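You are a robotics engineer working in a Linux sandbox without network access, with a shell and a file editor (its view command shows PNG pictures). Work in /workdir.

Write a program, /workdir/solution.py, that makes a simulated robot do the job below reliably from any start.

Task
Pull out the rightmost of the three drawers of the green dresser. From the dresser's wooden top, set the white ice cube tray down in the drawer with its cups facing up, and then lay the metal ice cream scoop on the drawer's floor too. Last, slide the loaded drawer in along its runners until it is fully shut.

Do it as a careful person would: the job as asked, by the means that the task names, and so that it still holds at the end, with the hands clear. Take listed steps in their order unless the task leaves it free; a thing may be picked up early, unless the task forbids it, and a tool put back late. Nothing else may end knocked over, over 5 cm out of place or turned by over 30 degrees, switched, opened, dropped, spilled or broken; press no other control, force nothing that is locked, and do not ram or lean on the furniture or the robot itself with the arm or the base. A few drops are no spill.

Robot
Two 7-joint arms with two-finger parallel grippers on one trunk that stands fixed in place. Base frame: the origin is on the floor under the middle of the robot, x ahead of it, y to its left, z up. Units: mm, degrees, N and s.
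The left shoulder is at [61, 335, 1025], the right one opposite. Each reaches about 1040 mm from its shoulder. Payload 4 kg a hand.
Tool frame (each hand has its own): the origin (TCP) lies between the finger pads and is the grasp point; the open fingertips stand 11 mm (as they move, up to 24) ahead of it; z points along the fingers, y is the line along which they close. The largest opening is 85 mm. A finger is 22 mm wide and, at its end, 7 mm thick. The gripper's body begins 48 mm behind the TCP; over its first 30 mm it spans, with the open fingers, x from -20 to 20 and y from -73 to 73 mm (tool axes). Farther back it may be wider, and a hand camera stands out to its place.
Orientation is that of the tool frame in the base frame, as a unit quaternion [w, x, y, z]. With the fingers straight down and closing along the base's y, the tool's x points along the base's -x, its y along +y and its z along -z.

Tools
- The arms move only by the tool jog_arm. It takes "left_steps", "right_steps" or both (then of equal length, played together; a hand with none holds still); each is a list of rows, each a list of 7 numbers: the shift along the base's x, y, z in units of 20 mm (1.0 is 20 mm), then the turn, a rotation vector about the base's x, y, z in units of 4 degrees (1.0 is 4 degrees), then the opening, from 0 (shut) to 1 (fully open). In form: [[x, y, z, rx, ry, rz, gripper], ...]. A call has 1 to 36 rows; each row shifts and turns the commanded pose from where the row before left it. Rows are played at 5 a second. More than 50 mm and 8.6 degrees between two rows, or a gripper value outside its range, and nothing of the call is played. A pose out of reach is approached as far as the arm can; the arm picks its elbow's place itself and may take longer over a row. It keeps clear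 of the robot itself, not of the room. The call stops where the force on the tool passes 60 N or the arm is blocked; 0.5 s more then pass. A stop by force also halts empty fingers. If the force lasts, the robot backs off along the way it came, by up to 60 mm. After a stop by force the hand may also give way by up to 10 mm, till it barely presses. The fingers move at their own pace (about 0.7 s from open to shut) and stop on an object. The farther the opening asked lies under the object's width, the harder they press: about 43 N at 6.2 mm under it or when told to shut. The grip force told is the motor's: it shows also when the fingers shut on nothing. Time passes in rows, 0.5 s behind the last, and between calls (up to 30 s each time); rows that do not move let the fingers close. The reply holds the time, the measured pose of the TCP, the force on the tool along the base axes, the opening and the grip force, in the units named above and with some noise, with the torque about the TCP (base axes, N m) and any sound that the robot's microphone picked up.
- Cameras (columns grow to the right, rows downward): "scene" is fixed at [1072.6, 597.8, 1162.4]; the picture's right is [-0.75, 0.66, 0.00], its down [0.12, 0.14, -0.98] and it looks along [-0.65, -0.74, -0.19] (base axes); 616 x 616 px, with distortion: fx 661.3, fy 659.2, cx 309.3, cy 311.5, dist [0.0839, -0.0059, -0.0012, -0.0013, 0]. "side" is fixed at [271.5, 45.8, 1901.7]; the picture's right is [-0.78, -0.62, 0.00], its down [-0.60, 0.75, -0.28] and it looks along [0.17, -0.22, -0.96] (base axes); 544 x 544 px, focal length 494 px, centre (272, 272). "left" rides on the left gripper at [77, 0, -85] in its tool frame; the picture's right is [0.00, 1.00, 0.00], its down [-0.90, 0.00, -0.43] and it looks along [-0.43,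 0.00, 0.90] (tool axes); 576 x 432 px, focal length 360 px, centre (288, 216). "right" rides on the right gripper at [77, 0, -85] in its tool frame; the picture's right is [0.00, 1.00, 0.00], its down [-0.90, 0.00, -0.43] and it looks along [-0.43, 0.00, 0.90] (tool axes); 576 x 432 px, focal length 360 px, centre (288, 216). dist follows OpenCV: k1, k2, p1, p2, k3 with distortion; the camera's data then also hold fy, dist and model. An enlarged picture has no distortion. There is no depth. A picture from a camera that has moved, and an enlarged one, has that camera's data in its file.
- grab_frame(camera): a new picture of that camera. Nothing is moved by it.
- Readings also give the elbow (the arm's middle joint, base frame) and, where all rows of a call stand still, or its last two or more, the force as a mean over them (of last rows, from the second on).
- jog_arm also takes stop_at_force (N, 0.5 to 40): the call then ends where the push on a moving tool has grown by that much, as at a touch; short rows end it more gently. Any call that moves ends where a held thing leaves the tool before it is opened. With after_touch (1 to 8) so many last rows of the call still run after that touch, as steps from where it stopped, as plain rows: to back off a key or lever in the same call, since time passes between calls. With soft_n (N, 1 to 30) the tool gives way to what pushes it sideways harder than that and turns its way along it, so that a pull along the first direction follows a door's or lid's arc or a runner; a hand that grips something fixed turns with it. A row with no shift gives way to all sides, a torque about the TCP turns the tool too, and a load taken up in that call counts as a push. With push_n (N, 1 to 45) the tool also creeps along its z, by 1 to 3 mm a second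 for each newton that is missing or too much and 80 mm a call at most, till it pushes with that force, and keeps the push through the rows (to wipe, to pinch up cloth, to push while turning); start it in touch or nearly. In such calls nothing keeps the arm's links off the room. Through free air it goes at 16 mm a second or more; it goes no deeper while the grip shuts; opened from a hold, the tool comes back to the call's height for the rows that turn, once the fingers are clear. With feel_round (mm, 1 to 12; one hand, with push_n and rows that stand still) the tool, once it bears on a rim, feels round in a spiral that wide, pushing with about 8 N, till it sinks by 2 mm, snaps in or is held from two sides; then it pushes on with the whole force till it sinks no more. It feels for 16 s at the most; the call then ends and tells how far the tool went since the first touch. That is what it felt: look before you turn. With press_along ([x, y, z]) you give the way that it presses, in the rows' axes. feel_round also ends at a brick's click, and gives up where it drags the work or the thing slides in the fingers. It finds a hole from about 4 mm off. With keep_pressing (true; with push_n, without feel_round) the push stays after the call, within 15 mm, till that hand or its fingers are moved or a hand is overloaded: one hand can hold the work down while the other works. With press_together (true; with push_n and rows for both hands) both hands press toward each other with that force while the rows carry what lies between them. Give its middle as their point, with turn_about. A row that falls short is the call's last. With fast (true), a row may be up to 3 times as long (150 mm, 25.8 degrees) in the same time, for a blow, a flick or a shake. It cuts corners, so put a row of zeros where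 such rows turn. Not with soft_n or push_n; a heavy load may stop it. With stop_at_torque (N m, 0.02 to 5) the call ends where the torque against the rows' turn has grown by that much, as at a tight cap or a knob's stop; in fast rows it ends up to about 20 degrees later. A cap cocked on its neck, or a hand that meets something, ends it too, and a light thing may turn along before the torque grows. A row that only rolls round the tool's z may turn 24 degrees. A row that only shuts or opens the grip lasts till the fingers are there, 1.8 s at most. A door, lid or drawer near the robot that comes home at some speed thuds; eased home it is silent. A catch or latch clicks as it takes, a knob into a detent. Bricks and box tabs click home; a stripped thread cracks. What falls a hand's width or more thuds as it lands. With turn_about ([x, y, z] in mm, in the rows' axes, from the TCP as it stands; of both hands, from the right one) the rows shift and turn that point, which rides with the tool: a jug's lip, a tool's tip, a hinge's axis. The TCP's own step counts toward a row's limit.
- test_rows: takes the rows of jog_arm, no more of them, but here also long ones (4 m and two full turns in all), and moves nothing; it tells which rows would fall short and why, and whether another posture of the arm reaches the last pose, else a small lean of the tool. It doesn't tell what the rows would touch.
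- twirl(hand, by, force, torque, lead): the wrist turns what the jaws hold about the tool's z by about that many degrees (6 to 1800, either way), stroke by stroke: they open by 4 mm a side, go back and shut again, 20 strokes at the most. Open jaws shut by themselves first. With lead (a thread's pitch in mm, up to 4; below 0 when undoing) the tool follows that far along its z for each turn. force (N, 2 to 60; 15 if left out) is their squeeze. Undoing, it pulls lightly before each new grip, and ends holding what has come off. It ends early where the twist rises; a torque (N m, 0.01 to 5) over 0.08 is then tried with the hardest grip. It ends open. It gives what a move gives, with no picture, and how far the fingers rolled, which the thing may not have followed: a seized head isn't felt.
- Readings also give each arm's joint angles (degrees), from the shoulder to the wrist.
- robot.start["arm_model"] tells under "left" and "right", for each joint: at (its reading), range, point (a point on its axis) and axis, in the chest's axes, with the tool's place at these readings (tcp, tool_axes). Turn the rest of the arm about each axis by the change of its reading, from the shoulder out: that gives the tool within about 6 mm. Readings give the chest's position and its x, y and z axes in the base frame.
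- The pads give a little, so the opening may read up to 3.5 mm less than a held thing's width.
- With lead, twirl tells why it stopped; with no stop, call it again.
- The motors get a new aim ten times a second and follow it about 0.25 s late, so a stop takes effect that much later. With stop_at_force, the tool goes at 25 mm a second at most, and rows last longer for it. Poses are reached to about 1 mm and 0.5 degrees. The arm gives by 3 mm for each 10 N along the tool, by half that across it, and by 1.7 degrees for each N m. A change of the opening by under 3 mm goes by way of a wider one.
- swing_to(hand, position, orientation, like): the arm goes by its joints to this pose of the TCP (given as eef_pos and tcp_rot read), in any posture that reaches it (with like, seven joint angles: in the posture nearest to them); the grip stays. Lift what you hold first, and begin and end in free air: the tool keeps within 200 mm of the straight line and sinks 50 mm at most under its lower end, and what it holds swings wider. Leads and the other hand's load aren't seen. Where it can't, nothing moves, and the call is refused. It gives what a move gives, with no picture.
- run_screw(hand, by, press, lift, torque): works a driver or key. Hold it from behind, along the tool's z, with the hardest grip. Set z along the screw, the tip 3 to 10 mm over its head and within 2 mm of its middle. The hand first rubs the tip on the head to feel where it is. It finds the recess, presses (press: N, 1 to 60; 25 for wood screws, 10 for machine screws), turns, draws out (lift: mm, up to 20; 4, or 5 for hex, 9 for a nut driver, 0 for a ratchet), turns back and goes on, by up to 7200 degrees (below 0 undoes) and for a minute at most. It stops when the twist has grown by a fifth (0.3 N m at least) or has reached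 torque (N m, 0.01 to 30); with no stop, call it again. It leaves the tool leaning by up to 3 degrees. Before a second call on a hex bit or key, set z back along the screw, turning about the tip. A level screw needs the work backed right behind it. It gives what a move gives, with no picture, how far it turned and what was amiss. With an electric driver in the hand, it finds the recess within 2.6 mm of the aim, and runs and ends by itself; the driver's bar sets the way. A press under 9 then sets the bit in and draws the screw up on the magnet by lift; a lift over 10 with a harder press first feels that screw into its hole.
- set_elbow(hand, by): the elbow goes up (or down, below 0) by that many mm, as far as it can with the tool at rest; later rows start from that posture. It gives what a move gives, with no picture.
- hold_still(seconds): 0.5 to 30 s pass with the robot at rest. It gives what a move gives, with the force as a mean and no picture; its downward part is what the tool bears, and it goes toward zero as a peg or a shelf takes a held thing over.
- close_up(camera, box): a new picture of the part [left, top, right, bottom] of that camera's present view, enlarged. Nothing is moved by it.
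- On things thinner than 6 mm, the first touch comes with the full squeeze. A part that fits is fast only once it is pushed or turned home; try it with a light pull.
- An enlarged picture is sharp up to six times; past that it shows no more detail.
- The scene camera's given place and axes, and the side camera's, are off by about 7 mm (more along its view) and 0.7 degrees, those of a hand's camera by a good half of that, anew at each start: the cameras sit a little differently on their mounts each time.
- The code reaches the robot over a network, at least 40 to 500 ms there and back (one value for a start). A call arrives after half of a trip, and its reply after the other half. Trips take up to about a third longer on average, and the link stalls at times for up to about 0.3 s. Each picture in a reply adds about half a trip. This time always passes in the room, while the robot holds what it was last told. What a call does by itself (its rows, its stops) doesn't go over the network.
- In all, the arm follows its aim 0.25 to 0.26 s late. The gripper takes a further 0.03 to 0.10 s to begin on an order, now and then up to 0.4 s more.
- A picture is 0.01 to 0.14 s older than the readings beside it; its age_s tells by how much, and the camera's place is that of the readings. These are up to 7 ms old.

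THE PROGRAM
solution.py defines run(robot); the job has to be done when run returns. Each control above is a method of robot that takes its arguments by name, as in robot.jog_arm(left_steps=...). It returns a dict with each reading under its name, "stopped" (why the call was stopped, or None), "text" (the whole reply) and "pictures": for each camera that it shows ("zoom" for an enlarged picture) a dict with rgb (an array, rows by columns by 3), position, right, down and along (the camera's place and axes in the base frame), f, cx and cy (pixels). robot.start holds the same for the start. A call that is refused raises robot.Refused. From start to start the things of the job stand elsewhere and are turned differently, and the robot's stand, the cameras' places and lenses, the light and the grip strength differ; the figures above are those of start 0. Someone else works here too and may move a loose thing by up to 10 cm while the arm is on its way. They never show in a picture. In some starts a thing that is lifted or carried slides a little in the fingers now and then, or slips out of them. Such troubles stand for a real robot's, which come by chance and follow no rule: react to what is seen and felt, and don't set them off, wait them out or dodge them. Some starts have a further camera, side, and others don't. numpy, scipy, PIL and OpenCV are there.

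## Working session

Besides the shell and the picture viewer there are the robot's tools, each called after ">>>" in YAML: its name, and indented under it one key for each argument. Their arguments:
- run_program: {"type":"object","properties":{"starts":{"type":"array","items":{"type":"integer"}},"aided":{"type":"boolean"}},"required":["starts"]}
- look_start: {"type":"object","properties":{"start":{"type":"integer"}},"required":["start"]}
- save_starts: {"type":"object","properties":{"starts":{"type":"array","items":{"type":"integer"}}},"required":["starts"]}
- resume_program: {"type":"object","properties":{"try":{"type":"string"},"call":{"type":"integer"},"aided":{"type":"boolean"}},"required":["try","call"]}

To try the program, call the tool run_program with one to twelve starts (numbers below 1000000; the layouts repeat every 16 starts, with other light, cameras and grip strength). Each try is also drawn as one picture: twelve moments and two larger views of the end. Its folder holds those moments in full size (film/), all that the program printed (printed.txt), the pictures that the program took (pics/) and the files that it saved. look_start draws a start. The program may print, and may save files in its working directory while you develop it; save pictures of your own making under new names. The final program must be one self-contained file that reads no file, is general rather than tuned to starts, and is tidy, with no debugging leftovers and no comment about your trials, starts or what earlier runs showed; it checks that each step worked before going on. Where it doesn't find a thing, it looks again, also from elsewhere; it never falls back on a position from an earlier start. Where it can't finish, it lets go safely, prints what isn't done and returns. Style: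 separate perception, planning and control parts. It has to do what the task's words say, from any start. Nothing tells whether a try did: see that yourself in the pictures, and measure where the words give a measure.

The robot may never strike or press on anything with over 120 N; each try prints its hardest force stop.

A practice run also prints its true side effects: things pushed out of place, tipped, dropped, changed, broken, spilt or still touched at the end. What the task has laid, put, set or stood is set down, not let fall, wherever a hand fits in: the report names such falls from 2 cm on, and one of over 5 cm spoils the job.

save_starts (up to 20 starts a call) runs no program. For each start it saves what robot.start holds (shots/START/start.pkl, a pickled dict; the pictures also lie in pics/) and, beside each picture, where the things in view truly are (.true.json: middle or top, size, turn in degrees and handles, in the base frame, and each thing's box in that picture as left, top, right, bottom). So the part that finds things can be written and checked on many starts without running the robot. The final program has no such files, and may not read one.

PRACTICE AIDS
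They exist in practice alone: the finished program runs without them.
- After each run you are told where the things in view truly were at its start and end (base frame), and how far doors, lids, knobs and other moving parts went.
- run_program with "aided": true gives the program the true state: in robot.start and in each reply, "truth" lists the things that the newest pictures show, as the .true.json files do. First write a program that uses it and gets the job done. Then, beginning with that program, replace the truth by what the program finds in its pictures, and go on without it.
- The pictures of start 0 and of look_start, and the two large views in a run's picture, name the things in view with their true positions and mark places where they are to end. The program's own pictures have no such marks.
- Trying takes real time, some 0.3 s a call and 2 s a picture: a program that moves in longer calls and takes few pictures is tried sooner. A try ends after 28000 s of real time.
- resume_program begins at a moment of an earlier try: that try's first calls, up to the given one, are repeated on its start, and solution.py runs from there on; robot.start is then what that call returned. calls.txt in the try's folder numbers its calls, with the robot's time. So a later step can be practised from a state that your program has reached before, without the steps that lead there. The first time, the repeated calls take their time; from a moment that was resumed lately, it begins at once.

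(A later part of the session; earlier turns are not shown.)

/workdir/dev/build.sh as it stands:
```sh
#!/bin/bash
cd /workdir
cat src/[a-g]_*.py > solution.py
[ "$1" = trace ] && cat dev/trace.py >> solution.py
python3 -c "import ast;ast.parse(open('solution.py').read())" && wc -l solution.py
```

```bash
cd /workdir && dev/build.sh trace && cat dev/tr.py | cut -c1-200
```

```text
1641 solution.py
import re,sys,glob
for d in sorted(glob.glob('/workdir/runs/'+sys.argv[1]+'*')):
    L=open(d+'/trace.txt').read().split('\n')
    for k,l in enumerate(L):
        if l.startswith(('Trouble','CRASH')) or 'REFUSED' in l:
            print('==',d[14:],l[:100]); th='tray' if 'tray' in l else 'scoop'
            if 'where it was' in l:
                T=[x.strip() for x in L[:k] if 'truth' in x and th in x][-2:]; S=[x.strip() for x in L[:k] if 'settle' in x or 'outline' in x][-2:]
                print('   ',' -> '.join(re.sub(r'truth +\w+ | tilt.*','',t) for t in T)); print('   ',' | '.join(re.sub(r'settle +\w+ ','',s) for s in S))
            elif 'slipped' in l or 'held up' in l or 'missed' in l:
                g=max(i for i in range(k) if L[i].endswith('grip 0')); print('  ',[x for x in L[:k] if 'PLAN' in x][-1][4:120])
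                for x in L[g:k]:
                    if x.startswith('  ['): print('  ',re.sub(r'stopped in row \d+ \(\w+ hand\): (.{0,22}).*? (move|set_)',r'STOP \1 \2',x)[:130])
                    if 'grip' in x and not x.endswith('grip 0'): break
                print('  ',next((x.strip() for x in L[k:] if 'truth' in x and th in x),''))
```

>>> run_program:
  starts: [300,301,302,303,304,305,306,307,308,309,310,311]
  aided: true

```text
start 300: the program ran to its end; ended at 318 s after 118 calls; force stops 0; side effects: none; picture: runs/028_start300/film.png
truly, at the start (base frame, mm): right dresser drawer middle [617.0, -250.0, 736.0], slid to 0.0 (shut 0.0, open 280.0); ice cube tray middle [745.0, -377.0, 936.0], turned 40.0 degrees; ice cream scoop middle [708.0, -47.0, 933.0], turned 100.0 degrees; honey jar middle [668.0, -456.0, 1307.0], turned -135.0 degrees; lid middle [668.0, -456.0, 1351.0], turned -135.0 degrees
truly, at the end (base frame, mm): right dresser drawer middle [617.0, -250.0, 736.0], slid to 0.0 (shut 0.0, open 280.0); ice cube tray middle [591.0, -297.0, 704.0], turned 45.0 degrees; ice cream scoop middle [749.0, -181.0, 701.0], turned 135.0 degrees; honey jar middle [668.0, -456.0, 1307.0], turned -135.0 degrees; lid middle [668.0, -456.0, 1351.0], turned -135.0 degrees
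truly, parts that move: right dresser drawer slides from 0 (shut) to 280 (open) mm: 0 at the start, 0 to 268.8 on the way, 0 at the end; right dresser door turns from 0 (shut) to 100 (open) degrees: 0 at the start, 0 to 0 on the way, 0 at the end; sugar jar lid turns from 0 (shut) to 115 (open) degrees: -0 at the start, -0 to -0 on the way, -0 at the end; middle dresser drawer slides from 0 (shut) to 280 (open) mm: 0 at the start, 0 to 0 on the way, 0 at the end
The job is done.

start 301: the program ran to its end; ended at 474 s after 171 calls; force stops 0; side effects: none; picture: runs/028_start301/film.png
truly, at the start (base frame, mm): right dresser drawer middle [653.0, -214.0, 736.0], slid to 0.0 (shut 0.0, open 280.0); ice cube tray middle [674.0, -325.0, 936.0], turned 122.0 degrees; ice cream scoop middle [863.0, 93.0, 933.0], turned 151.0 degrees
truly, at the end (base frame, mm): right dresser drawer middle [653.0, -214.0, 736.0], slid to 0.0 (shut 0.0, open 280.0); ice cube tray middle [623.0, -262.0, 704.0], turned 45.0 degrees; ice cream scoop middle [784.0, -148.0, 701.0], turned -45.0 degrees
truly, parts that move: right dresser drawer slides from 0 (shut) to 280 (open) mm: 0 at the start, 0 to 267.1 on the way, 0 at the end; right dresser door turns from 0 (shut) to 100 (open) degrees: 0 at the start, 0 to 0 on the way, 0 at the end; sugar jar lid turns from 0 (shut) to 115 (open) degrees: -0 at the start, -0 to -0 on the way, -0 at the end; middle dresser drawer slides from 0 (shut) to 280 (open) mm: 0 at the start, 0 to 0 on the way, 0 at the end
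Trouble: the ice cream scoop slipped out of the fingers
The job is done.

start 302: the program ran to its end; ended at 387 s after 149 calls; force stops 0; side effects: none; picture: runs/028_start302/film.png
truly, at the start (base frame, mm): right dresser drawer middle [688.0, -250.0, 736.0], slid to 0.0 (shut 0.0, open 280.0); ice cube tray middle [663.0, -341.0, 936.0], turned -116.0 degrees; ice cream scoop middle [816.0, -198.0, 933.0], turned 144.0 degrees
truly, at the end (base frame, mm): right dresser drawer middle [688.0, -250.0, 736.0], slid to 0.0 (shut 0.0, open 280.0); ice cube tray middle [684.0, -323.0, 704.0], turned -135.0 degrees; ice cream scoop middle [799.0, -161.0, 701.0], turned -44.0 degrees
truly, parts that move: right dresser drawer slides from 0 (shut) to 280 (open) mm: 0 at the start, 0 to 268.6 on the way, 0 at the end; right dresser door turns from 0 (shut) to 100 (open) degrees: 0 at the start, 0 to 0 on the way, 0 at the end; middle dresser drawer slides from 0 (shut) to 280 (open) mm: 0 at the start, 0 to 0 on the way, 0 at the end
Trouble: the ice cream scoop is not where it was
The job is done.

start 303: the program ran to its end; ended at 306 s after 109 calls; force stops 0; side effects: none; picture: runs/028_start303/film.png
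truly, at the start (base frame, mm): right dresser drawer middle [688.0, -179.0, 736.0], slid to 0.0 (shut 0.0, open 280.0); ice cube tray middle [720.0, -348.0, 936.0], turned 56.0 degrees; ice cream scoop middle [678.0, -117.0, 933.0], turned -177.0 degrees; honey jar middle [739.0, -385.0, 1307.0], turned -135.0 degrees; lid middle [739.0, -385.0, 1351.0], turned -135.0 degrees
truly, at the end (base frame, mm): right dresser drawer middle [688.0, -179.0, 736.0], slid to -0.0 (shut 0.0, open 280.0); ice cube tray middle [693.0, -264.0, 704.0], turned 45.0 degrees; ice cream scoop middle [782.0, -101.0, 701.0], turned -46.0 degrees
truly, parts that move: right dresser drawer slides from 0 (shut) to 280 (open) mm: 0 at the start, 0 to 270.7 on the way, -0 at the end; right dresser door turns from 0 (shut) to 100 (open) degrees: 0 at the start, 0 to 0 on the way, 0 at the end
The job is done.

start 304: the program ran to its end; ended at 329 s after 120 calls; force stops 0; side effects: none; picture: runs/028_start304/film.png
truly, at the start (base frame, mm): right dresser drawer middle [653.0, -285.0, 736.0], slid to 0.0 (shut 0.0, open 280.0); ice cube tray middle [565.0, -425.0, 936.0], turned 133.0 degrees; ice cream scoop middle [720.0, -211.0, 933.0], turned 74.0 degrees; honey jar middle [704.0, -491.0, 1307.0], turned -135.0 degrees; lid middle [704.0, -491.0, 1351.0], turned -135.0 degrees
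truly, at the end (base frame, mm): right dresser drawer middle [653.0, -285.0, 736.0], slid to 0.0 (shut 0.0, open 280.0); ice cube tray middle [624.0, -334.0, 704.0], turned 45.0 degrees; ice cream scoop middle [764.0, -196.0, 701.0], turned 135.0 degrees
truly, parts that move: right dresser drawer slides from 0 (shut) to 280 (open) mm: 0 at the start, 0 to 268.3 on the way, 0 at the end; right dresser door turns from 0 (shut) to 100 (open) degrees: 0 at the start, 0 to 0 on the way, 0 at the end
Trouble: the ice cube tray is not where it was
The job is done.

start 305: the program ran to its end; ended at 356 s after 122 calls; force stops 0; side effects: none; picture: runs/028_start305/film.png
truly, at the start (base frame, mm): right dresser drawer middle [617.0, -179.0, 736.0], slid to 0.0 (shut 0.0, open 280.0); ice cube tray middle [659.0, -284.0, 936.0], turned -139.0 degrees; ice cream scoop middle [713.0, -11.0, 933.0], turned -174.0 degrees; honey jar middle [668.0, -385.0, 1307.0], turned -135.0 degrees; lid middle [668.0, -385.0, 1351.0], turned -135.0 degrees
truly, at the end (base frame, mm): right dresser drawer middle [617.0, -179.0, 736.0], slid to -0.0 (shut 0.0, open 280.0); ice cube tray middle [592.0, -226.0, 704.0], turned -135.0 degrees; ice cream scoop middle [762.0, -156.0, 701.0], turned 135.0 degrees; honey jar middle [668.0, -385.0, 1307.0], turned -135.0 degrees
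truly, parts that move: right dresser drawer slides from 0 (shut) to 280 (open) mm: 0 at the start, 0 to 269.3 on the way, -0 at the end; right dresser door turns from 0 (shut) to 100 (open) degrees: 0 at the start, 0 to 0 on the way, 0 at the end; middle dresser drawer slides from 0 (shut) to 280 (open) mm: 0 at the start, 0 to 0 on the way, 0 at the end
The job is done.

start 306: the program ran to its end; ended at 417 s after 155 calls; force stops 0; side effects: none; picture: runs/028_start306/film.png
truly, at the start (base frame, mm): right dresser drawer middle [582.0, -214.0, 736.0], slid to 0.0 (shut 0.0, open 280.0); ice cube tray middle [583.0, -281.0, 936.0], turned 44.0 degrees; ice cream scoop middle [617.0, -40.0, 933.0], turned -146.0 degrees; honey jar middle [633.0, -421.0, 1307.0], turned -135.0 degrees; lid middle [633.0, -421.0, 1351.0], turned -135.0 degrees
truly, at the end (base frame, mm): right dresser drawer middle [582.0, -214.0, 736.0], slid to 0.1 (shut 0.0, open 280.0); ice cube tray middle [545.0, -254.0, 704.0], turned 45.0 degrees; ice cream scoop middle [691.0, -123.0, 701.0], turned -45.0 degrees; honey jar middle [633.0, -421.0, 1307.0], turned -135.0 degrees; lid middle [633.0, -421.0, 1351.0], turned -135.0 degrees
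truly, parts that move: right dresser drawer slides from 0 (shut) to 280 (open) mm: 0 at the start, 0 to 224.6 on the way, 0.1 at the end; right dresser door turns from 0 (shut) to 100 (open) degrees: 0 at the start, 0 to 0 on the way, 0 at the end; middle dresser drawer slides from 0 (shut) to 280 (open) mm: 0 at the start, 0 to 0 on the way, 0 at the end
Trouble: the ice cube tray slipped out of the fingers
The job is done.

start 307: the program ran to its end; ended at 341 s after 117 calls; force stops 0; side effects: none; picture: runs/028_start307/film.png
truly, at the start (base frame, mm): right dresser drawer middle [653.0, -144.0, 736.0], slid to 0.0 (shut 0.0, open 280.0); ice cube tray middle [709.0, -148.0, 936.0], turned 155.0 degrees; ice cream scoop middle [829.0, 154.0, 933.0], turned 35.0 degrees; honey jar middle [704.0, -350.0, 1307.0], turned -135.0 degrees; lid middle [704.0, -350.0, 1351.0], turned -135.0 degrees
truly, at the end (base frame, mm): right dresser drawer middle [653.0, -144.0, 736.0], slid to -0.0 (shut 0.0, open 280.0); ice cube tray middle [625.0, -195.0, 704.0], turned -135.0 degrees; ice cream scoop middle [757.0, -54.0, 701.0], turned 136.0 degrees
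truly, parts that move: right dresser drawer slides from 0 (shut) to 280 (open) mm: 0 at the start, 0 to 270.3 on the way, -0 at the end; right dresser door turns from 0 (shut) to 100 (open) degrees: 0 at the start, 0 to 0 on the way, 0 at the end; sugar jar lid turns from 0 (shut) to 115 (open) degrees: -0 at the start, -0 to -0 on the way, -0 at the end; middle dresser drawer slides from 0 (shut) to 280 (open) mm: 0 at the start, 0 to 0 on the way, 0 at the end
The job is done.

start 308: the program ran to its end; ended at 452 s after 170 calls; force stops 0; side effects: none; picture: runs/028_start308/film.png
truly, at the start (base frame, mm): right dresser drawer middle [582.0, -214.0, 736.0], slid to 0.0 (shut 0.0, open 280.0); ice cube tray middle [533.0, -333.0, 936.0], turned -134.0 degrees; ice cream scoop middle [742.0, -150.0, 933.0], turned 85.0 degrees; honey jar middle [633.0, -421.0, 1307.0], turned -135.0 degrees; lid middle [633.0, -421.0, 1351.0], turned -135.0 degrees
truly, at the end (base frame, mm): right dresser drawer middle [582.0, -214.0, 736.0], slid to 0.0 (shut 0.0, open 280.0); ice cube tray middle [544.0, -256.0, 704.0], turned -135.0 degrees; ice cream scoop middle [691.0, -120.0, 701.0], turned -44.0 degrees; honey jar middle [633.0, -421.0, 1307.0], turned -135.0 degrees; lid middle [633.0, -421.0, 1351.0], turned -135.0 degrees
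truly, parts that move: right dresser drawer slides from 0 (shut) to 280 (open) mm: 0 at the start, 0 to 224 on the way, 0 at the end; right dresser door turns from 0 (shut) to 100 (open) degrees: 0 at the start, 0 to 0 on the way, 0 at the end
Trouble: the ice cube tray is not where it was
Trouble: the ice cream scoop slipped out of the fingers
The job is done.

start 309: the program ran to its end; ended at 403 s after 134 calls; force stops 0; side effects: none; picture: runs/028_start309/film.png
truly, at the start (base frame, mm): right dresser drawer middle [617.0, -179.0, 736.0], slid to 0.0 (shut 0.0, open 280.0); ice cube tray middle [569.0, -251.0, 936.0], turned 161.0 degrees; ice cream scoop middle [773.0, -223.0, 933.0], turned -50.0 degrees; honey jar middle [668.0, -385.0, 1307.0], turned -135.0 degrees; lid middle [668.0, -385.0, 1351.0], turned -135.0 degrees
truly, at the end (base frame, mm): right dresser drawer middle [617.0, -179.0, 736.0], slid to 0.0 (shut 0.0, open 280.0); ice cube tray middle [589.0, -228.0, 704.0], turned -135.0 degrees; ice cream scoop middle [728.0, -94.0, 701.0], turned 134.0 degrees; honey jar middle [668.0, -385.0, 1307.0], turned -135.0 degrees
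truly, parts that move: right dresser drawer slides from 0 (shut) to 280 (open) mm: 0 at the start, 0 to 267.8 on the way, 0 at the end; right dresser door turns from 0 (shut) to 100 (open) degrees: 0 at the start, 0 to 0 on the way, 0 at the end; sugar jar lid turns from 0 (shut) to 115 (open) degrees: -0 at the start, -0 to -0 on the way, -0 at the end
Trouble: the ice cube tray is not where it was
The job is done.

start 310: the program ran to its end; ended at 346 s after 115 calls; force stops 0; side effects: none; picture: runs/028_start310/film.png
truly, at the start (base frame, mm): right dresser drawer middle [653.0, -214.0, 736.0], slid to 0.0 (shut 0.0, open 280.0); ice cube tray middle [658.0, -176.0, 936.0], turned -148.0 degrees; ice cream scoop middle [873.0, -242.0, 933.0], turned -11.0 degrees; honey jar middle [704.0, -421.0, 1307.0], turned -135.0 degrees; lid middle [704.0, -421.0, 1351.0], turned -135.0 degrees
truly, at the end (base frame, mm): right dresser drawer middle [653.0, -214.0, 736.0], slid to -0.0 (shut 0.0, open 280.0); ice cube tray middle [623.0, -265.0, 704.0], turned -135.0 degrees; ice cream scoop middle [763.0, -127.0, 701.0], turned 135.0 degrees
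truly, parts that move: right dresser drawer slides from 0 (shut) to 280 (open) mm: 0 at the start, 0 to 267.9 on the way, -0 at the end; right dresser door turns from 0 (shut) to 100 (open) degrees: 0 at the start, 0 to 0 on the way, 0 at the end; sugar jar lid turns from 0 (shut) to 115 (open) degrees: -0 at the start, -0 to -0 on the way, -0 at the end
The job is done.

start 311: the program ran to its end; ended at 375 s after 144 calls; force stops 0; side effects: none; picture: runs/028_start311/film.png
truly, at the start (base frame, mm): right dresser drawer middle [617.0, -250.0, 736.0], slid to 0.0 (shut 0.0, open 280.0); ice cube tray middle [543.0, -352.0, 936.0], turned 62.0 degrees; ice cream scoop middle [774.0, -142.0, 933.0], turned 96.0 degrees; honey jar middle [668.0, -456.0, 1307.0], turned -135.0 degrees; lid middle [668.0, -456.0, 1351.0], turned -135.0 degrees
truly, at the end (base frame, mm): right dresser drawer middle [617.0, -250.0, 736.0], slid to -0.0 (shut 0.0, open 280.0); ice cube tray middle [590.0, -303.0, 704.0], turned 45.0 degrees; ice cream scoop middle [728.0, -164.0, 701.0], turned 134.0 degrees; honey jar middle [668.0, -456.0, 1307.0], turned -135.0 degrees; lid middle [668.0, -456.0, 1351.0], turned -135.0 degrees
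truly, parts that move: right dresser drawer slides from 0 (shut) to 280 (open) mm: 0 at the start, 0 to 271.5 on the way, -0 at the end; right dresser door turns from 0 (shut) to 100 (open) degrees: 0 at the start, 0 to 0 on the way, 0 at the end; sugar jar lid turns from 0 (shut) to 115 (open) degrees: -0 at the start, -0 to -0 on the way, -0 at the end; middle dresser drawer slides from 0 (shut) to 280 (open) mm: 0 at the start, 0 to 0 on the way, 0 at the end
Trouble: the ice cream scoop is not where it was
The job is done.
```

```bash
cd /workdir && dev/build.sh && tail -2 solution.py && awk 'length>120' solution.py | wc -l && cd dev && python3 tr.py 028 | cut -c1-170
```

```text
1569 solution.py
                                                for thing in (TRAY, SCOOP) if thing.name not in job.stowed]
    print("Not done: " + "; ".join(undone) if undone else "The job is done.")
0
== 028_start301 Trouble: the ice cream scoop slipped out of the fingers
     PLAN left cost 61 DRAWER g10 tcp[-18.   0.] lean[-25.   0.] closing y entry[-116.   -79.3  730.   -50. ] goal[-116
     [82] t240 l [  5.   88.9 948.8] F[-0.9 -0.7 -0.7] w27.1  grip 0
     [83] t243 l [  7.2  89.2 990.8] F[ 0.5 -0.4 -1. ] w0.1  move ok off[1.8 0.3]
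     [84] t244 l [  6.3  89.3 990.2] F[0.4 0.6 0.2] w43.9  grip 44
   truth scoop [ 12.4  86.1 919.  -46. ] tilt 1 z 933.0 hz 933.0
== 028_start302 Trouble: the ice cream scoop is not where it was
    [-127.1  203.7  920.   -81. ] -> [-175.9  150.7  920.   -74. ]
    [-166.5  151.7  920.   -68. ] met 0.65 close 0.87 share 0.25 | [-141.   214.7  920.   -72.5] met 0.15 close 0.28 share 0.92
== 028_start304 Trouble: the ice cube tray is not where it was
    [159.7 188.6 920.  -91.8] -> [188.9 138.5 920.  -92.8]
    [187.8 138.1 920.   87.8] met 1.00 close 0.96 share 0.50 | [174.  173.8 920.   88.2] met 0.48 close 0.36 share 0.38
== 028_start306 Trouble: the ice cube tray slipped out of the fingers
     PLAN right cost 78 stage g17 tcp[-18. -20.] lean[ -0. -10.] closing x entry[ 20. 140. 962. 180.] goal[ 20. 140. 92
     [41] t104 r [ 64.2 218.4 954. ] F[-0.4 -0.4  0.2] w4.9  grip 0
     [42] t106 r [ 64.8 218.8 996.8] F[-0.2 -0.2 -1.6] w4.9  move ok off[1.  0.1]
     [43] t109 r [ 57.9 183.3 995.8] F[-0.6 -0.5 -1.1] w4.9  move ok off[1.5 0.2]
     [44] t111 r [ 40.3 164.5 996.5] F[-0.2  0.  -0.5] w0.0 STOP the held thing left th move SHORT off[5.1 0.1]
     [45] t112 r [ 40.4 164.5 996.6] F[-0.5 -0.4  0.2] w20.1  grip 20
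   truth  tray [ 39.1 161.1 920.  179. ] tilt 0 z 936.0
== 028_start308 Trouble: the ice cube tray is not where it was
    [118.4 199.8 920.    1.2] -> [ 68.  279.5 920.    1.2]
    [ 97.4 278.  920.    8.6] met 0.50 close 0.89 share 0.15 | [118.9 199.1 920.    1.6] met 0.18 close -0.02 share 0.47
== 028_start308 Trouble: the ice cream scoop slipped out of the fingers
     PLAN right cost 72 stage g12 tcp[-21.   3.] lean[-12. -10.] closing y entry[ 20.  80. 962. 180.] goal[ 20.  80. 92
     [97] t255 r [-144.3  227.6  952.3] F[-0.9  0.   0.1] w27.6  grip 0
     [98] t257 r [-144.   228.3  994.3] F[-0.4  0.2  0.9] w27.6  move ok off[0.9 0.2]
     [99] t262 r [-86.5 144.9 993.7] F[ 0.   0.2 -1.1] w27.6  move ok off[0.6 0.2]
     [100] t269 r [ 40.   76.7 994.6] F[ 0.2 -0.7  0.2] w0.0  move ok off[1.5 0.3]
     [101] t270 r [ 40.5  77.3 994.4] F[ 1.  -0.4 -0.2] w44.1  grip 44
   truth scoop [  12.    89.8  920.  -174.8] tilt 0 z 933.0 hz 933.0
== 028_start309 Trouble: the ice cube tray is not where it was
    [ 85.  166.2 920.  -64.2] -> [177.6 152.5 920.  -64.2]
    [146.8 215.8 920.  115.8] met 0.83 close 0.96 share 0.28 | [ 91.  184.9 920.  122. ] met 0.31 close -0.13 share 0.45
== 028_start311 Trouble: the ice cream scoop is not where it was
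    [-186.8  185.   920.  -129.1] -> [-241.3  132.   920.  -129.1]
    [-241.4  130.5  920.  -129.1] met 0.92 close 0.94 share 0.50 | [-188.6  188.8  920.  -132.9] met 0.40 close 0.50 share 0.86
```

>>> run_program:
  starts: [400,401,402,403,404,405,406,407,408,409,410,411]

```text
start 400: the program ran to its end; ended at 398 s after 125 calls; force stops 0; side effects: none; picture: runs/029_start400/film.png
truly, at the start (base frame, mm): right dresser drawer middle [653.0, -285.0, 736.0], slid to 0.0 (shut 0.0, open 280.0); ice cube tray middle [565.0, -425.0, 936.0], turned 133.0 degrees; ice cream scoop middle [720.0, -211.0, 933.0], turned 74.0 degrees; honey jar middle [704.0, -491.0, 1307.0], turned -135.0 degrees; lid middle [704.0, -491.0, 1351.0], turned -135.0 degrees
truly, at the end (base frame, mm): right dresser drawer middle [653.0, -285.0, 736.0], slid to 0.0 (shut 0.0, open 280.0); ice cube tray middle [625.0, -334.0, 704.0], turned 45.0 degrees; ice cream scoop middle [763.0, -198.0, 701.0], turned 135.0 degrees
truly, parts that move: right dresser drawer slides from 0 (shut) to 280 (open) mm: 0 at the start, 0 to 269.6 on the way, 0 at the end; right dresser door turns from 0 (shut) to 100 (open) degrees: 0 at the start, 0 to 0 on the way, 0 at the end
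Trouble: the ice cube tray slipped out of the fingers
The job is done.

start 401: the program ran to its end; ended at 333 s after 120 calls; force stops 0; side effects: none; picture: runs/029_start401/film.png
truly, at the start (base frame, mm): right dresser drawer middle [617.0, -179.0, 736.0], slid to 0.0 (shut 0.0, open 280.0); ice cube tray middle [659.0, -284.0, 936.0], turned -139.0 degrees; ice cream scoop middle [713.0, -11.0, 933.0], turned -174.0 degrees; honey jar middle [668.0, -385.0, 1307.0], turned -135.0 degrees; lid middle [668.0, -385.0, 1351.0], turned -135.0 degrees
truly, at the end (base frame, mm): right dresser drawer middle [617.0, -179.0, 736.0], slid to 0.0 (shut 0.0, open 280.0); ice cube tray middle [590.0, -224.0, 704.0], turned -135.0 degrees; ice cream scoop middle [763.0, -160.0, 701.0], turned 135.0 degrees; honey jar middle [668.0, -385.0, 1307.0], turned -135.0 degrees
truly, parts that move: right dresser drawer slides from 0 (shut) to 280 (open) mm: 0 at the start, 0 to 265.3 on the way, 0 at the end; right dresser door turns from 0 (shut) to 100 (open) degrees: 0 at the start, 0 to 0 on the way, 0 at the end; sugar jar lid turns from 0 (shut) to 115 (open) degrees: -0 at the start, -0 to -0 on the way, -0 at the end; middle dresser drawer slides from 0 (shut) to 280 (open) mm: 0 at the start, 0 to 0 on the way, 0 at the end
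The job is done.

start 402: the program ran to its end; ended at 605 s after 235 calls; force stops 0; side effects: none; picture: runs/029_start402/film.png
truly, at the start (base frame, mm): right dresser drawer middle [582.0, -214.0, 736.0], slid to 0.0 (shut 0.0, open 280.0); ice cube tray middle [583.0, -281.0, 936.0], turned 44.0 degrees; ice cream scoop middle [617.0, -40.0, 933.0], turned -146.0 degrees; honey jar middle [633.0, -421.0, 1307.0], turned -135.0 degrees
truly, at the end (base frame, mm): right dresser drawer middle [582.0, -214.0, 736.0], slid to 0.0 (shut 0.0, open 280.0); ice cube tray middle [546.0, -256.0, 704.0], turned 45.0 degrees; ice cream scoop middle [691.0, -124.0, 701.0], turned -46.0 degrees; honey jar middle [633.0, -421.0, 1307.0], turned -135.0 degrees
truly, parts that move: right dresser drawer slides from 0 (shut) to 280 (open) mm: 0 at the start, 0 to 225.8 on the way, 0 at the end; right dresser door turns from 0 (shut) to 100 (open) degrees: 0 at the start, 0 to 0 on the way, 0 at the end; middle dresser drawer slides from 0 (shut) to 280 (open) mm: 0 at the start, 0 to 0 on the way, 0 at the end
Trouble: the ice cream scoop slipped out of the fingers
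Trouble: the ice cream scoop slipped out of the fingers
Trouble: the ice cream scoop slipped out of the fingers
Trouble: the ice cream scoop slipped out of the fingers
The job is done.

start 403: the program ran to its end; ended at 438 s after 161 calls; force stops 0; side effects: none; picture: runs/029_start403/film.png
truly, at the start (base frame, mm): right dresser drawer middle [653.0, -144.0, 736.0], slid to 0.0 (shut 0.0, open 280.0); ice cube tray middle [709.0, -148.0, 936.0], turned 155.0 degrees; ice cream scoop middle [829.0, 154.0, 933.0], turned 35.0 degrees; honey jar middle [704.0, -350.0, 1307.0], turned -135.0 degrees; lid middle [704.0, -350.0, 1351.0], turned -135.0 degrees
truly, at the end (base frame, mm): right dresser drawer middle [653.0, -144.0, 736.0], slid to 0.0 (shut 0.0, open 280.0); ice cube tray middle [624.0, -194.0, 704.0], turned -135.0 degrees; ice cream scoop middle [766.0, -56.0, 701.0], turned 135.0 degrees
truly, parts that move: right dresser drawer slides from 0 (shut) to 280 (open) mm: 0 at the start, 0 to 269.1 on the way, 0 at the end; right dresser door turns from 0 (shut) to 100 (open) degrees: 0 at the start, 0 to 0 on the way, 0 at the end; middle dresser drawer slides from 0 (shut) to 280 (open) mm: 0 at the start, 0 to 0 on the way, 0 at the end
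Trouble: the ice cream scoop is not where it was
The job is done.

start 404: the program ran to its end; ended at 430 s after 159 calls; force stops 0; side effects: none; picture: runs/029_start404/film.png
truly, at the start (base frame, mm): right dresser drawer middle [582.0, -214.0, 736.0], slid to 0.0 (shut 0.0, open 280.0); ice cube tray middle [533.0, -333.0, 936.0], turned -134.0 degrees; ice cream scoop middle [742.0, -150.0, 933.0], turned 85.0 degrees; honey jar middle [633.0, -421.0, 1307.0], turned -135.0 degrees; lid middle [633.0, -421.0, 1351.0], turned -135.0 degrees
truly, at the end (base frame, mm): right dresser drawer middle [582.0, -214.0, 736.0], slid to 0.0 (shut 0.0, open 280.0); ice cube tray middle [546.0, -253.0, 704.0], turned -135.0 degrees; ice cream scoop middle [694.0, -125.0, 701.0], turned -44.0 degrees; honey jar middle [633.0, -421.0, 1307.0], turned -135.0 degrees; lid middle [633.0, -421.0, 1351.0], turned -135.0 degrees
truly, parts that move: right dresser drawer slides from 0 (shut) to 280 (open) mm: 0 at the start, 0 to 223.2 on the way, 0 at the end; right dresser door turns from 0 (shut) to 100 (open) degrees: 0 at the start, 0 to 0 on the way, 0 at the end; sugar jar lid turns from 0 (shut) to 115 (open) degrees: -0 at the start, -0 to -0 on the way, -0 at the end; middle dresser drawer slides from 0 (shut) to 280 (open) mm: 0 at the start, 0 to 0 on the way, 0 at the end
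Trouble: the ice cream scoop is not where it was
The job is done.

start 405: the program ran to its end; ended at 484 s after 159 calls; force stops 0; side effects: none; picture: runs/029_start405/film.png
truly, at the start (base frame, mm): right dresser drawer middle [617.0, -179.0, 736.0], slid to 0.0 (shut 0.0, open 280.0); ice cube tray middle [569.0, -251.0, 936.0], turned 161.0 degrees; ice cream scoop middle [773.0, -223.0, 933.0], turned -50.0 degrees; honey jar middle [668.0, -385.0, 1307.0], turned -135.0 degrees; lid middle [668.0, -385.0, 1351.0], turned -135.0 degrees
truly, at the end (base frame, mm): right dresser drawer middle [617.0, -179.0, 736.0], slid to 0.0 (shut 0.0, open 280.0); ice cube tray middle [587.0, -227.0, 704.0], turned -135.0 degrees; ice cream scoop middle [784.0, -171.0, 701.0], turned -45.0 degrees; honey jar middle [668.0, -385.0, 1307.0], turned -135.0 degrees
truly, parts that move: right dresser drawer slides from 0 (shut) to 280 (open) mm: 0 at the start, 0 to 267.9 on the way, 0 at the end; right dresser door turns from 0 (shut) to 100 (open) degrees: 0 at the start, 0 to 0 on the way, 0 at the end
Trouble: the ice cream scoop slipped out of the fingers
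The job is done.

start 406: the program ran to its end; ended at 381 s after 129 calls; force stops 0; side effects: none; picture: runs/029_start406/film.png
truly, at the start (base frame, mm): right dresser drawer middle [653.0, -214.0, 736.0], slid to 0.0 (shut 0.0, open 280.0); ice cube tray middle [658.0, -176.0, 936.0], turned -148.0 degrees; ice cream scoop middle [873.0, -242.0, 933.0], turned -11.0 degrees; honey jar middle [704.0, -421.0, 1307.0], turned -135.0 degrees; lid middle [704.0, -421.0, 1351.0], turned -135.0 degrees
truly, at the end (base frame, mm): right dresser drawer middle [653.0, -214.0, 736.0], slid to 0.0 (shut 0.0, open 280.0); ice cube tray middle [624.0, -263.0, 704.0], turned -135.0 degrees; ice cream scoop middle [819.0, -205.0, 701.0], turned -45.0 degrees
truly, parts that move: right dresser drawer slides from 0 (shut) to 280 (open) mm: 0 at the start, 0 to 267.2 on the way, 0 at the end; right dresser door turns from 0 (shut) to 100 (open) degrees: 0 at the start, 0 to 0 on the way, 0 at the end; sugar jar lid turns from 0 (shut) to 115 (open) degrees: -0 at the start, -0 to -0 on the way, -0 at the end; middle dresser drawer slides from 0 (shut) to 280 (open) mm: 0 at the start, 0 to 0 on the way, 0 at the end
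The job is done.

start 407: the program ran to its end; ended at 376 s after 122 calls; force stops 0; side effects: none; picture: runs/029_start407/film.png
truly, at the start (base frame, mm): right dresser drawer middle [617.0, -250.0, 736.0], slid to 0.0 (shut 0.0, open 280.0); ice cube tray middle [543.0, -352.0, 936.0], turned 62.0 degrees; ice cream scoop middle [774.0, -142.0, 933.0], turned 96.0 degrees
truly, at the end (base frame, mm): right dresser drawer middle [617.0, -250.0, 736.0], slid to 0.0 (shut 0.0, open 280.0); ice cube tray middle [589.0, -296.0, 704.0], turned 45.0 degrees; ice cream scoop middle [728.0, -157.0, 701.0], turned -45.0 degrees
truly, parts that move: right dresser drawer slides from 0 (shut) to 280 (open) mm: 0 at the start, 0 to 268.5 on the way, 0 at the end; right dresser door turns from 0 (shut) to 100 (open) degrees: 0 at the start, 0 to 0 on the way, 0 at the end; middle dresser drawer slides from 0 (shut) to 280 (open) mm: 0 at the start, 0 to 0 on the way, 0 at the end
The job is done.

start 408: the program ran to its end; ended at 415 s after 143 calls; force stops 0; side effects: none; picture: runs/029_start408/film.png
truly, at the start (base frame, mm): right dresser drawer middle [653.0, -214.0, 736.0], slid to 0.0 (shut 0.0, open 280.0); ice cube tray middle [689.0, -358.0, 936.0], turned 176.0 degrees; ice cream scoop middle [766.0, -3.0, 933.0], turned 127.0 degrees; honey jar middle [704.0, -421.0, 1307.0], turned -135.0 degrees
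truly, at the end (base frame, mm): right dresser drawer middle [653.0, -214.0, 736.0], slid to 0.0 (shut 0.0, open 280.0); ice cube tray middle [624.0, -263.0, 704.0], turned -135.0 degrees; ice cream scoop middle [798.0, -197.0, 701.0], turned 135.0 degrees
truly, parts that move: right dresser drawer slides from 0 (shut) to 280 (open) mm: 0 at the start, 0 to 267.6 on the way, 0 at the end; right dresser door turns from 0 (shut) to 100 (open) degrees: 0 at the start, 0 to 0 on the way, 0 at the end; sugar jar lid turns from 0 (shut) to 115 (open) degrees: -0 at the start, -0 to -0 on the way, -0 at the end; middle dresser drawer slides from 0 (shut) to 280 (open) mm: 0 at the start, 0 to 0 on the way, 0 at the end
Trouble: the ice cube tray is not where it was
The job is done.

start 409: the program ran to its end; ended at 410 s after 141 calls; force stops 0; side effects: none; picture: runs/029_start409/film.png
truly, at the start (base frame, mm): right dresser drawer middle [653.0, -285.0, 736.0], slid to 0.0 (shut 0.0, open 280.0); ice cube tray middle [708.0, -415.0, 936.0], turned -116.0 degrees; ice cream scoop middle [841.0, -39.0, 933.0], turned -162.0 degrees; honey jar middle [704.0, -491.0, 1307.0], turned -135.0 degrees; lid middle [704.0, -491.0, 1351.0], turned -135.0 degrees
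truly, at the end (base frame, mm): right dresser drawer middle [653.0, -285.0, 736.0], slid to 0.0 (shut 0.0, open 280.0); ice cube tray middle [624.0, -335.0, 704.0], turned -135.0 degrees; ice cream scoop middle [757.0, -194.0, 701.0], turned -47.0 degrees
truly, parts that move: right dresser drawer slides from 0 (shut) to 280 (open) mm: 0 at the start, 0 to 267.2 on the way, 0 at the end; right dresser door turns from 0 (shut) to 100 (open) degrees: 0 at the start, 0 to 0 on the way, 0 at the end; sugar jar lid turns from 0 (shut) to 115 (open) degrees: -0 at the start, -0 to -0 on the way, -0 at the end; sugar jar clip turns from 0 (shut) to 80 (open) degrees: -0 at the start, -0 to -0 on the way, -0 at the end; middle dresser drawer slides from 0 (shut) to 280 (open) mm: 0 at the start, 0 to 0 on the way, 0 at the end
The job is done.

start 410: the program ran to its end; ended at 394 s after 137 calls; force stops 0; side effects: none; picture: runs/029_start410/film.png
truly, at the start (base frame, mm): right dresser drawer middle [582.0, -214.0, 736.0], slid to 0.0 (shut 0.0, open 280.0); ice cube tray middle [558.0, -361.0, 936.0], turned -177.0 degrees; ice cream scoop middle [735.0, -112.0, 933.0], turned 101.0 degrees; honey jar middle [633.0, -421.0, 1307.0], turned -135.0 degrees; lid middle [633.0, -421.0, 1351.0], turned -135.0 degrees
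truly, at the end (base frame, mm): right dresser drawer middle [582.0, -214.0, 736.0], slid to 0.0 (shut 0.0, open 280.0); ice cube tray middle [545.0, -256.0, 704.0], turned -135.0 degrees; ice cream scoop middle [694.0, -125.0, 701.0], turned -47.0 degrees; honey jar middle [633.0, -421.0, 1307.0], turned -135.0 degrees; lid middle [633.0, -421.0, 1351.0], turned -135.0 degrees
truly, parts that move: right dresser drawer slides from 0 (shut) to 280 (open) mm: 0 at the start, 0 to 226.8 on the way, 0 at the end; right dresser door turns from 0 (shut) to 100 (open) degrees: 0 at the start, 0 to 0 on the way, 0 at the end; middle dresser drawer slides from 0 (shut) to 280 (open) mm: 0 at the start, 0 to 0 on the way, 0 at the end
The job is done.

start 411: the program ran to its end; ended at 557 s after 207 calls; force stops 0; side effects: none; picture: runs/029_start411/film.png
truly, at the start (base frame, mm): right dresser drawer middle [688.0, -179.0, 736.0], slid to 0.0 (shut 0.0, open 280.0); ice cube tray middle [759.0, -263.0, 936.0], turned -36.0 degrees; ice cream scoop middle [889.0, -80.0, 933.0], turned -32.0 degrees
truly, at the end (base frame, mm): right dresser drawer middle [688.0, -179.0, 736.0], slid to 0.0 (shut 0.0, open 280.0); ice cube tray middle [659.0, -232.0, 704.0], turned 45.0 degrees; ice cream scoop middle [795.0, -94.0, 701.0], turned -44.0 degrees
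truly, parts that move: right dresser drawer slides from 0 (shut) to 280 (open) mm: 0 at the start, 0 to 271.3 on the way, 0 at the end; right dresser door turns from 0 (shut) to 100 (open) degrees: 0 at the start, 0 to 0 on the way, 0 at the end; middle dresser drawer slides from 0 (shut) to 280 (open) mm: 0 at the start, 0 to 0 on the way, 0 at the end
Trouble: the ice cream scoop is not where it was
Trouble: the ice cream scoop slipped out of the fingers
The job is done.
```

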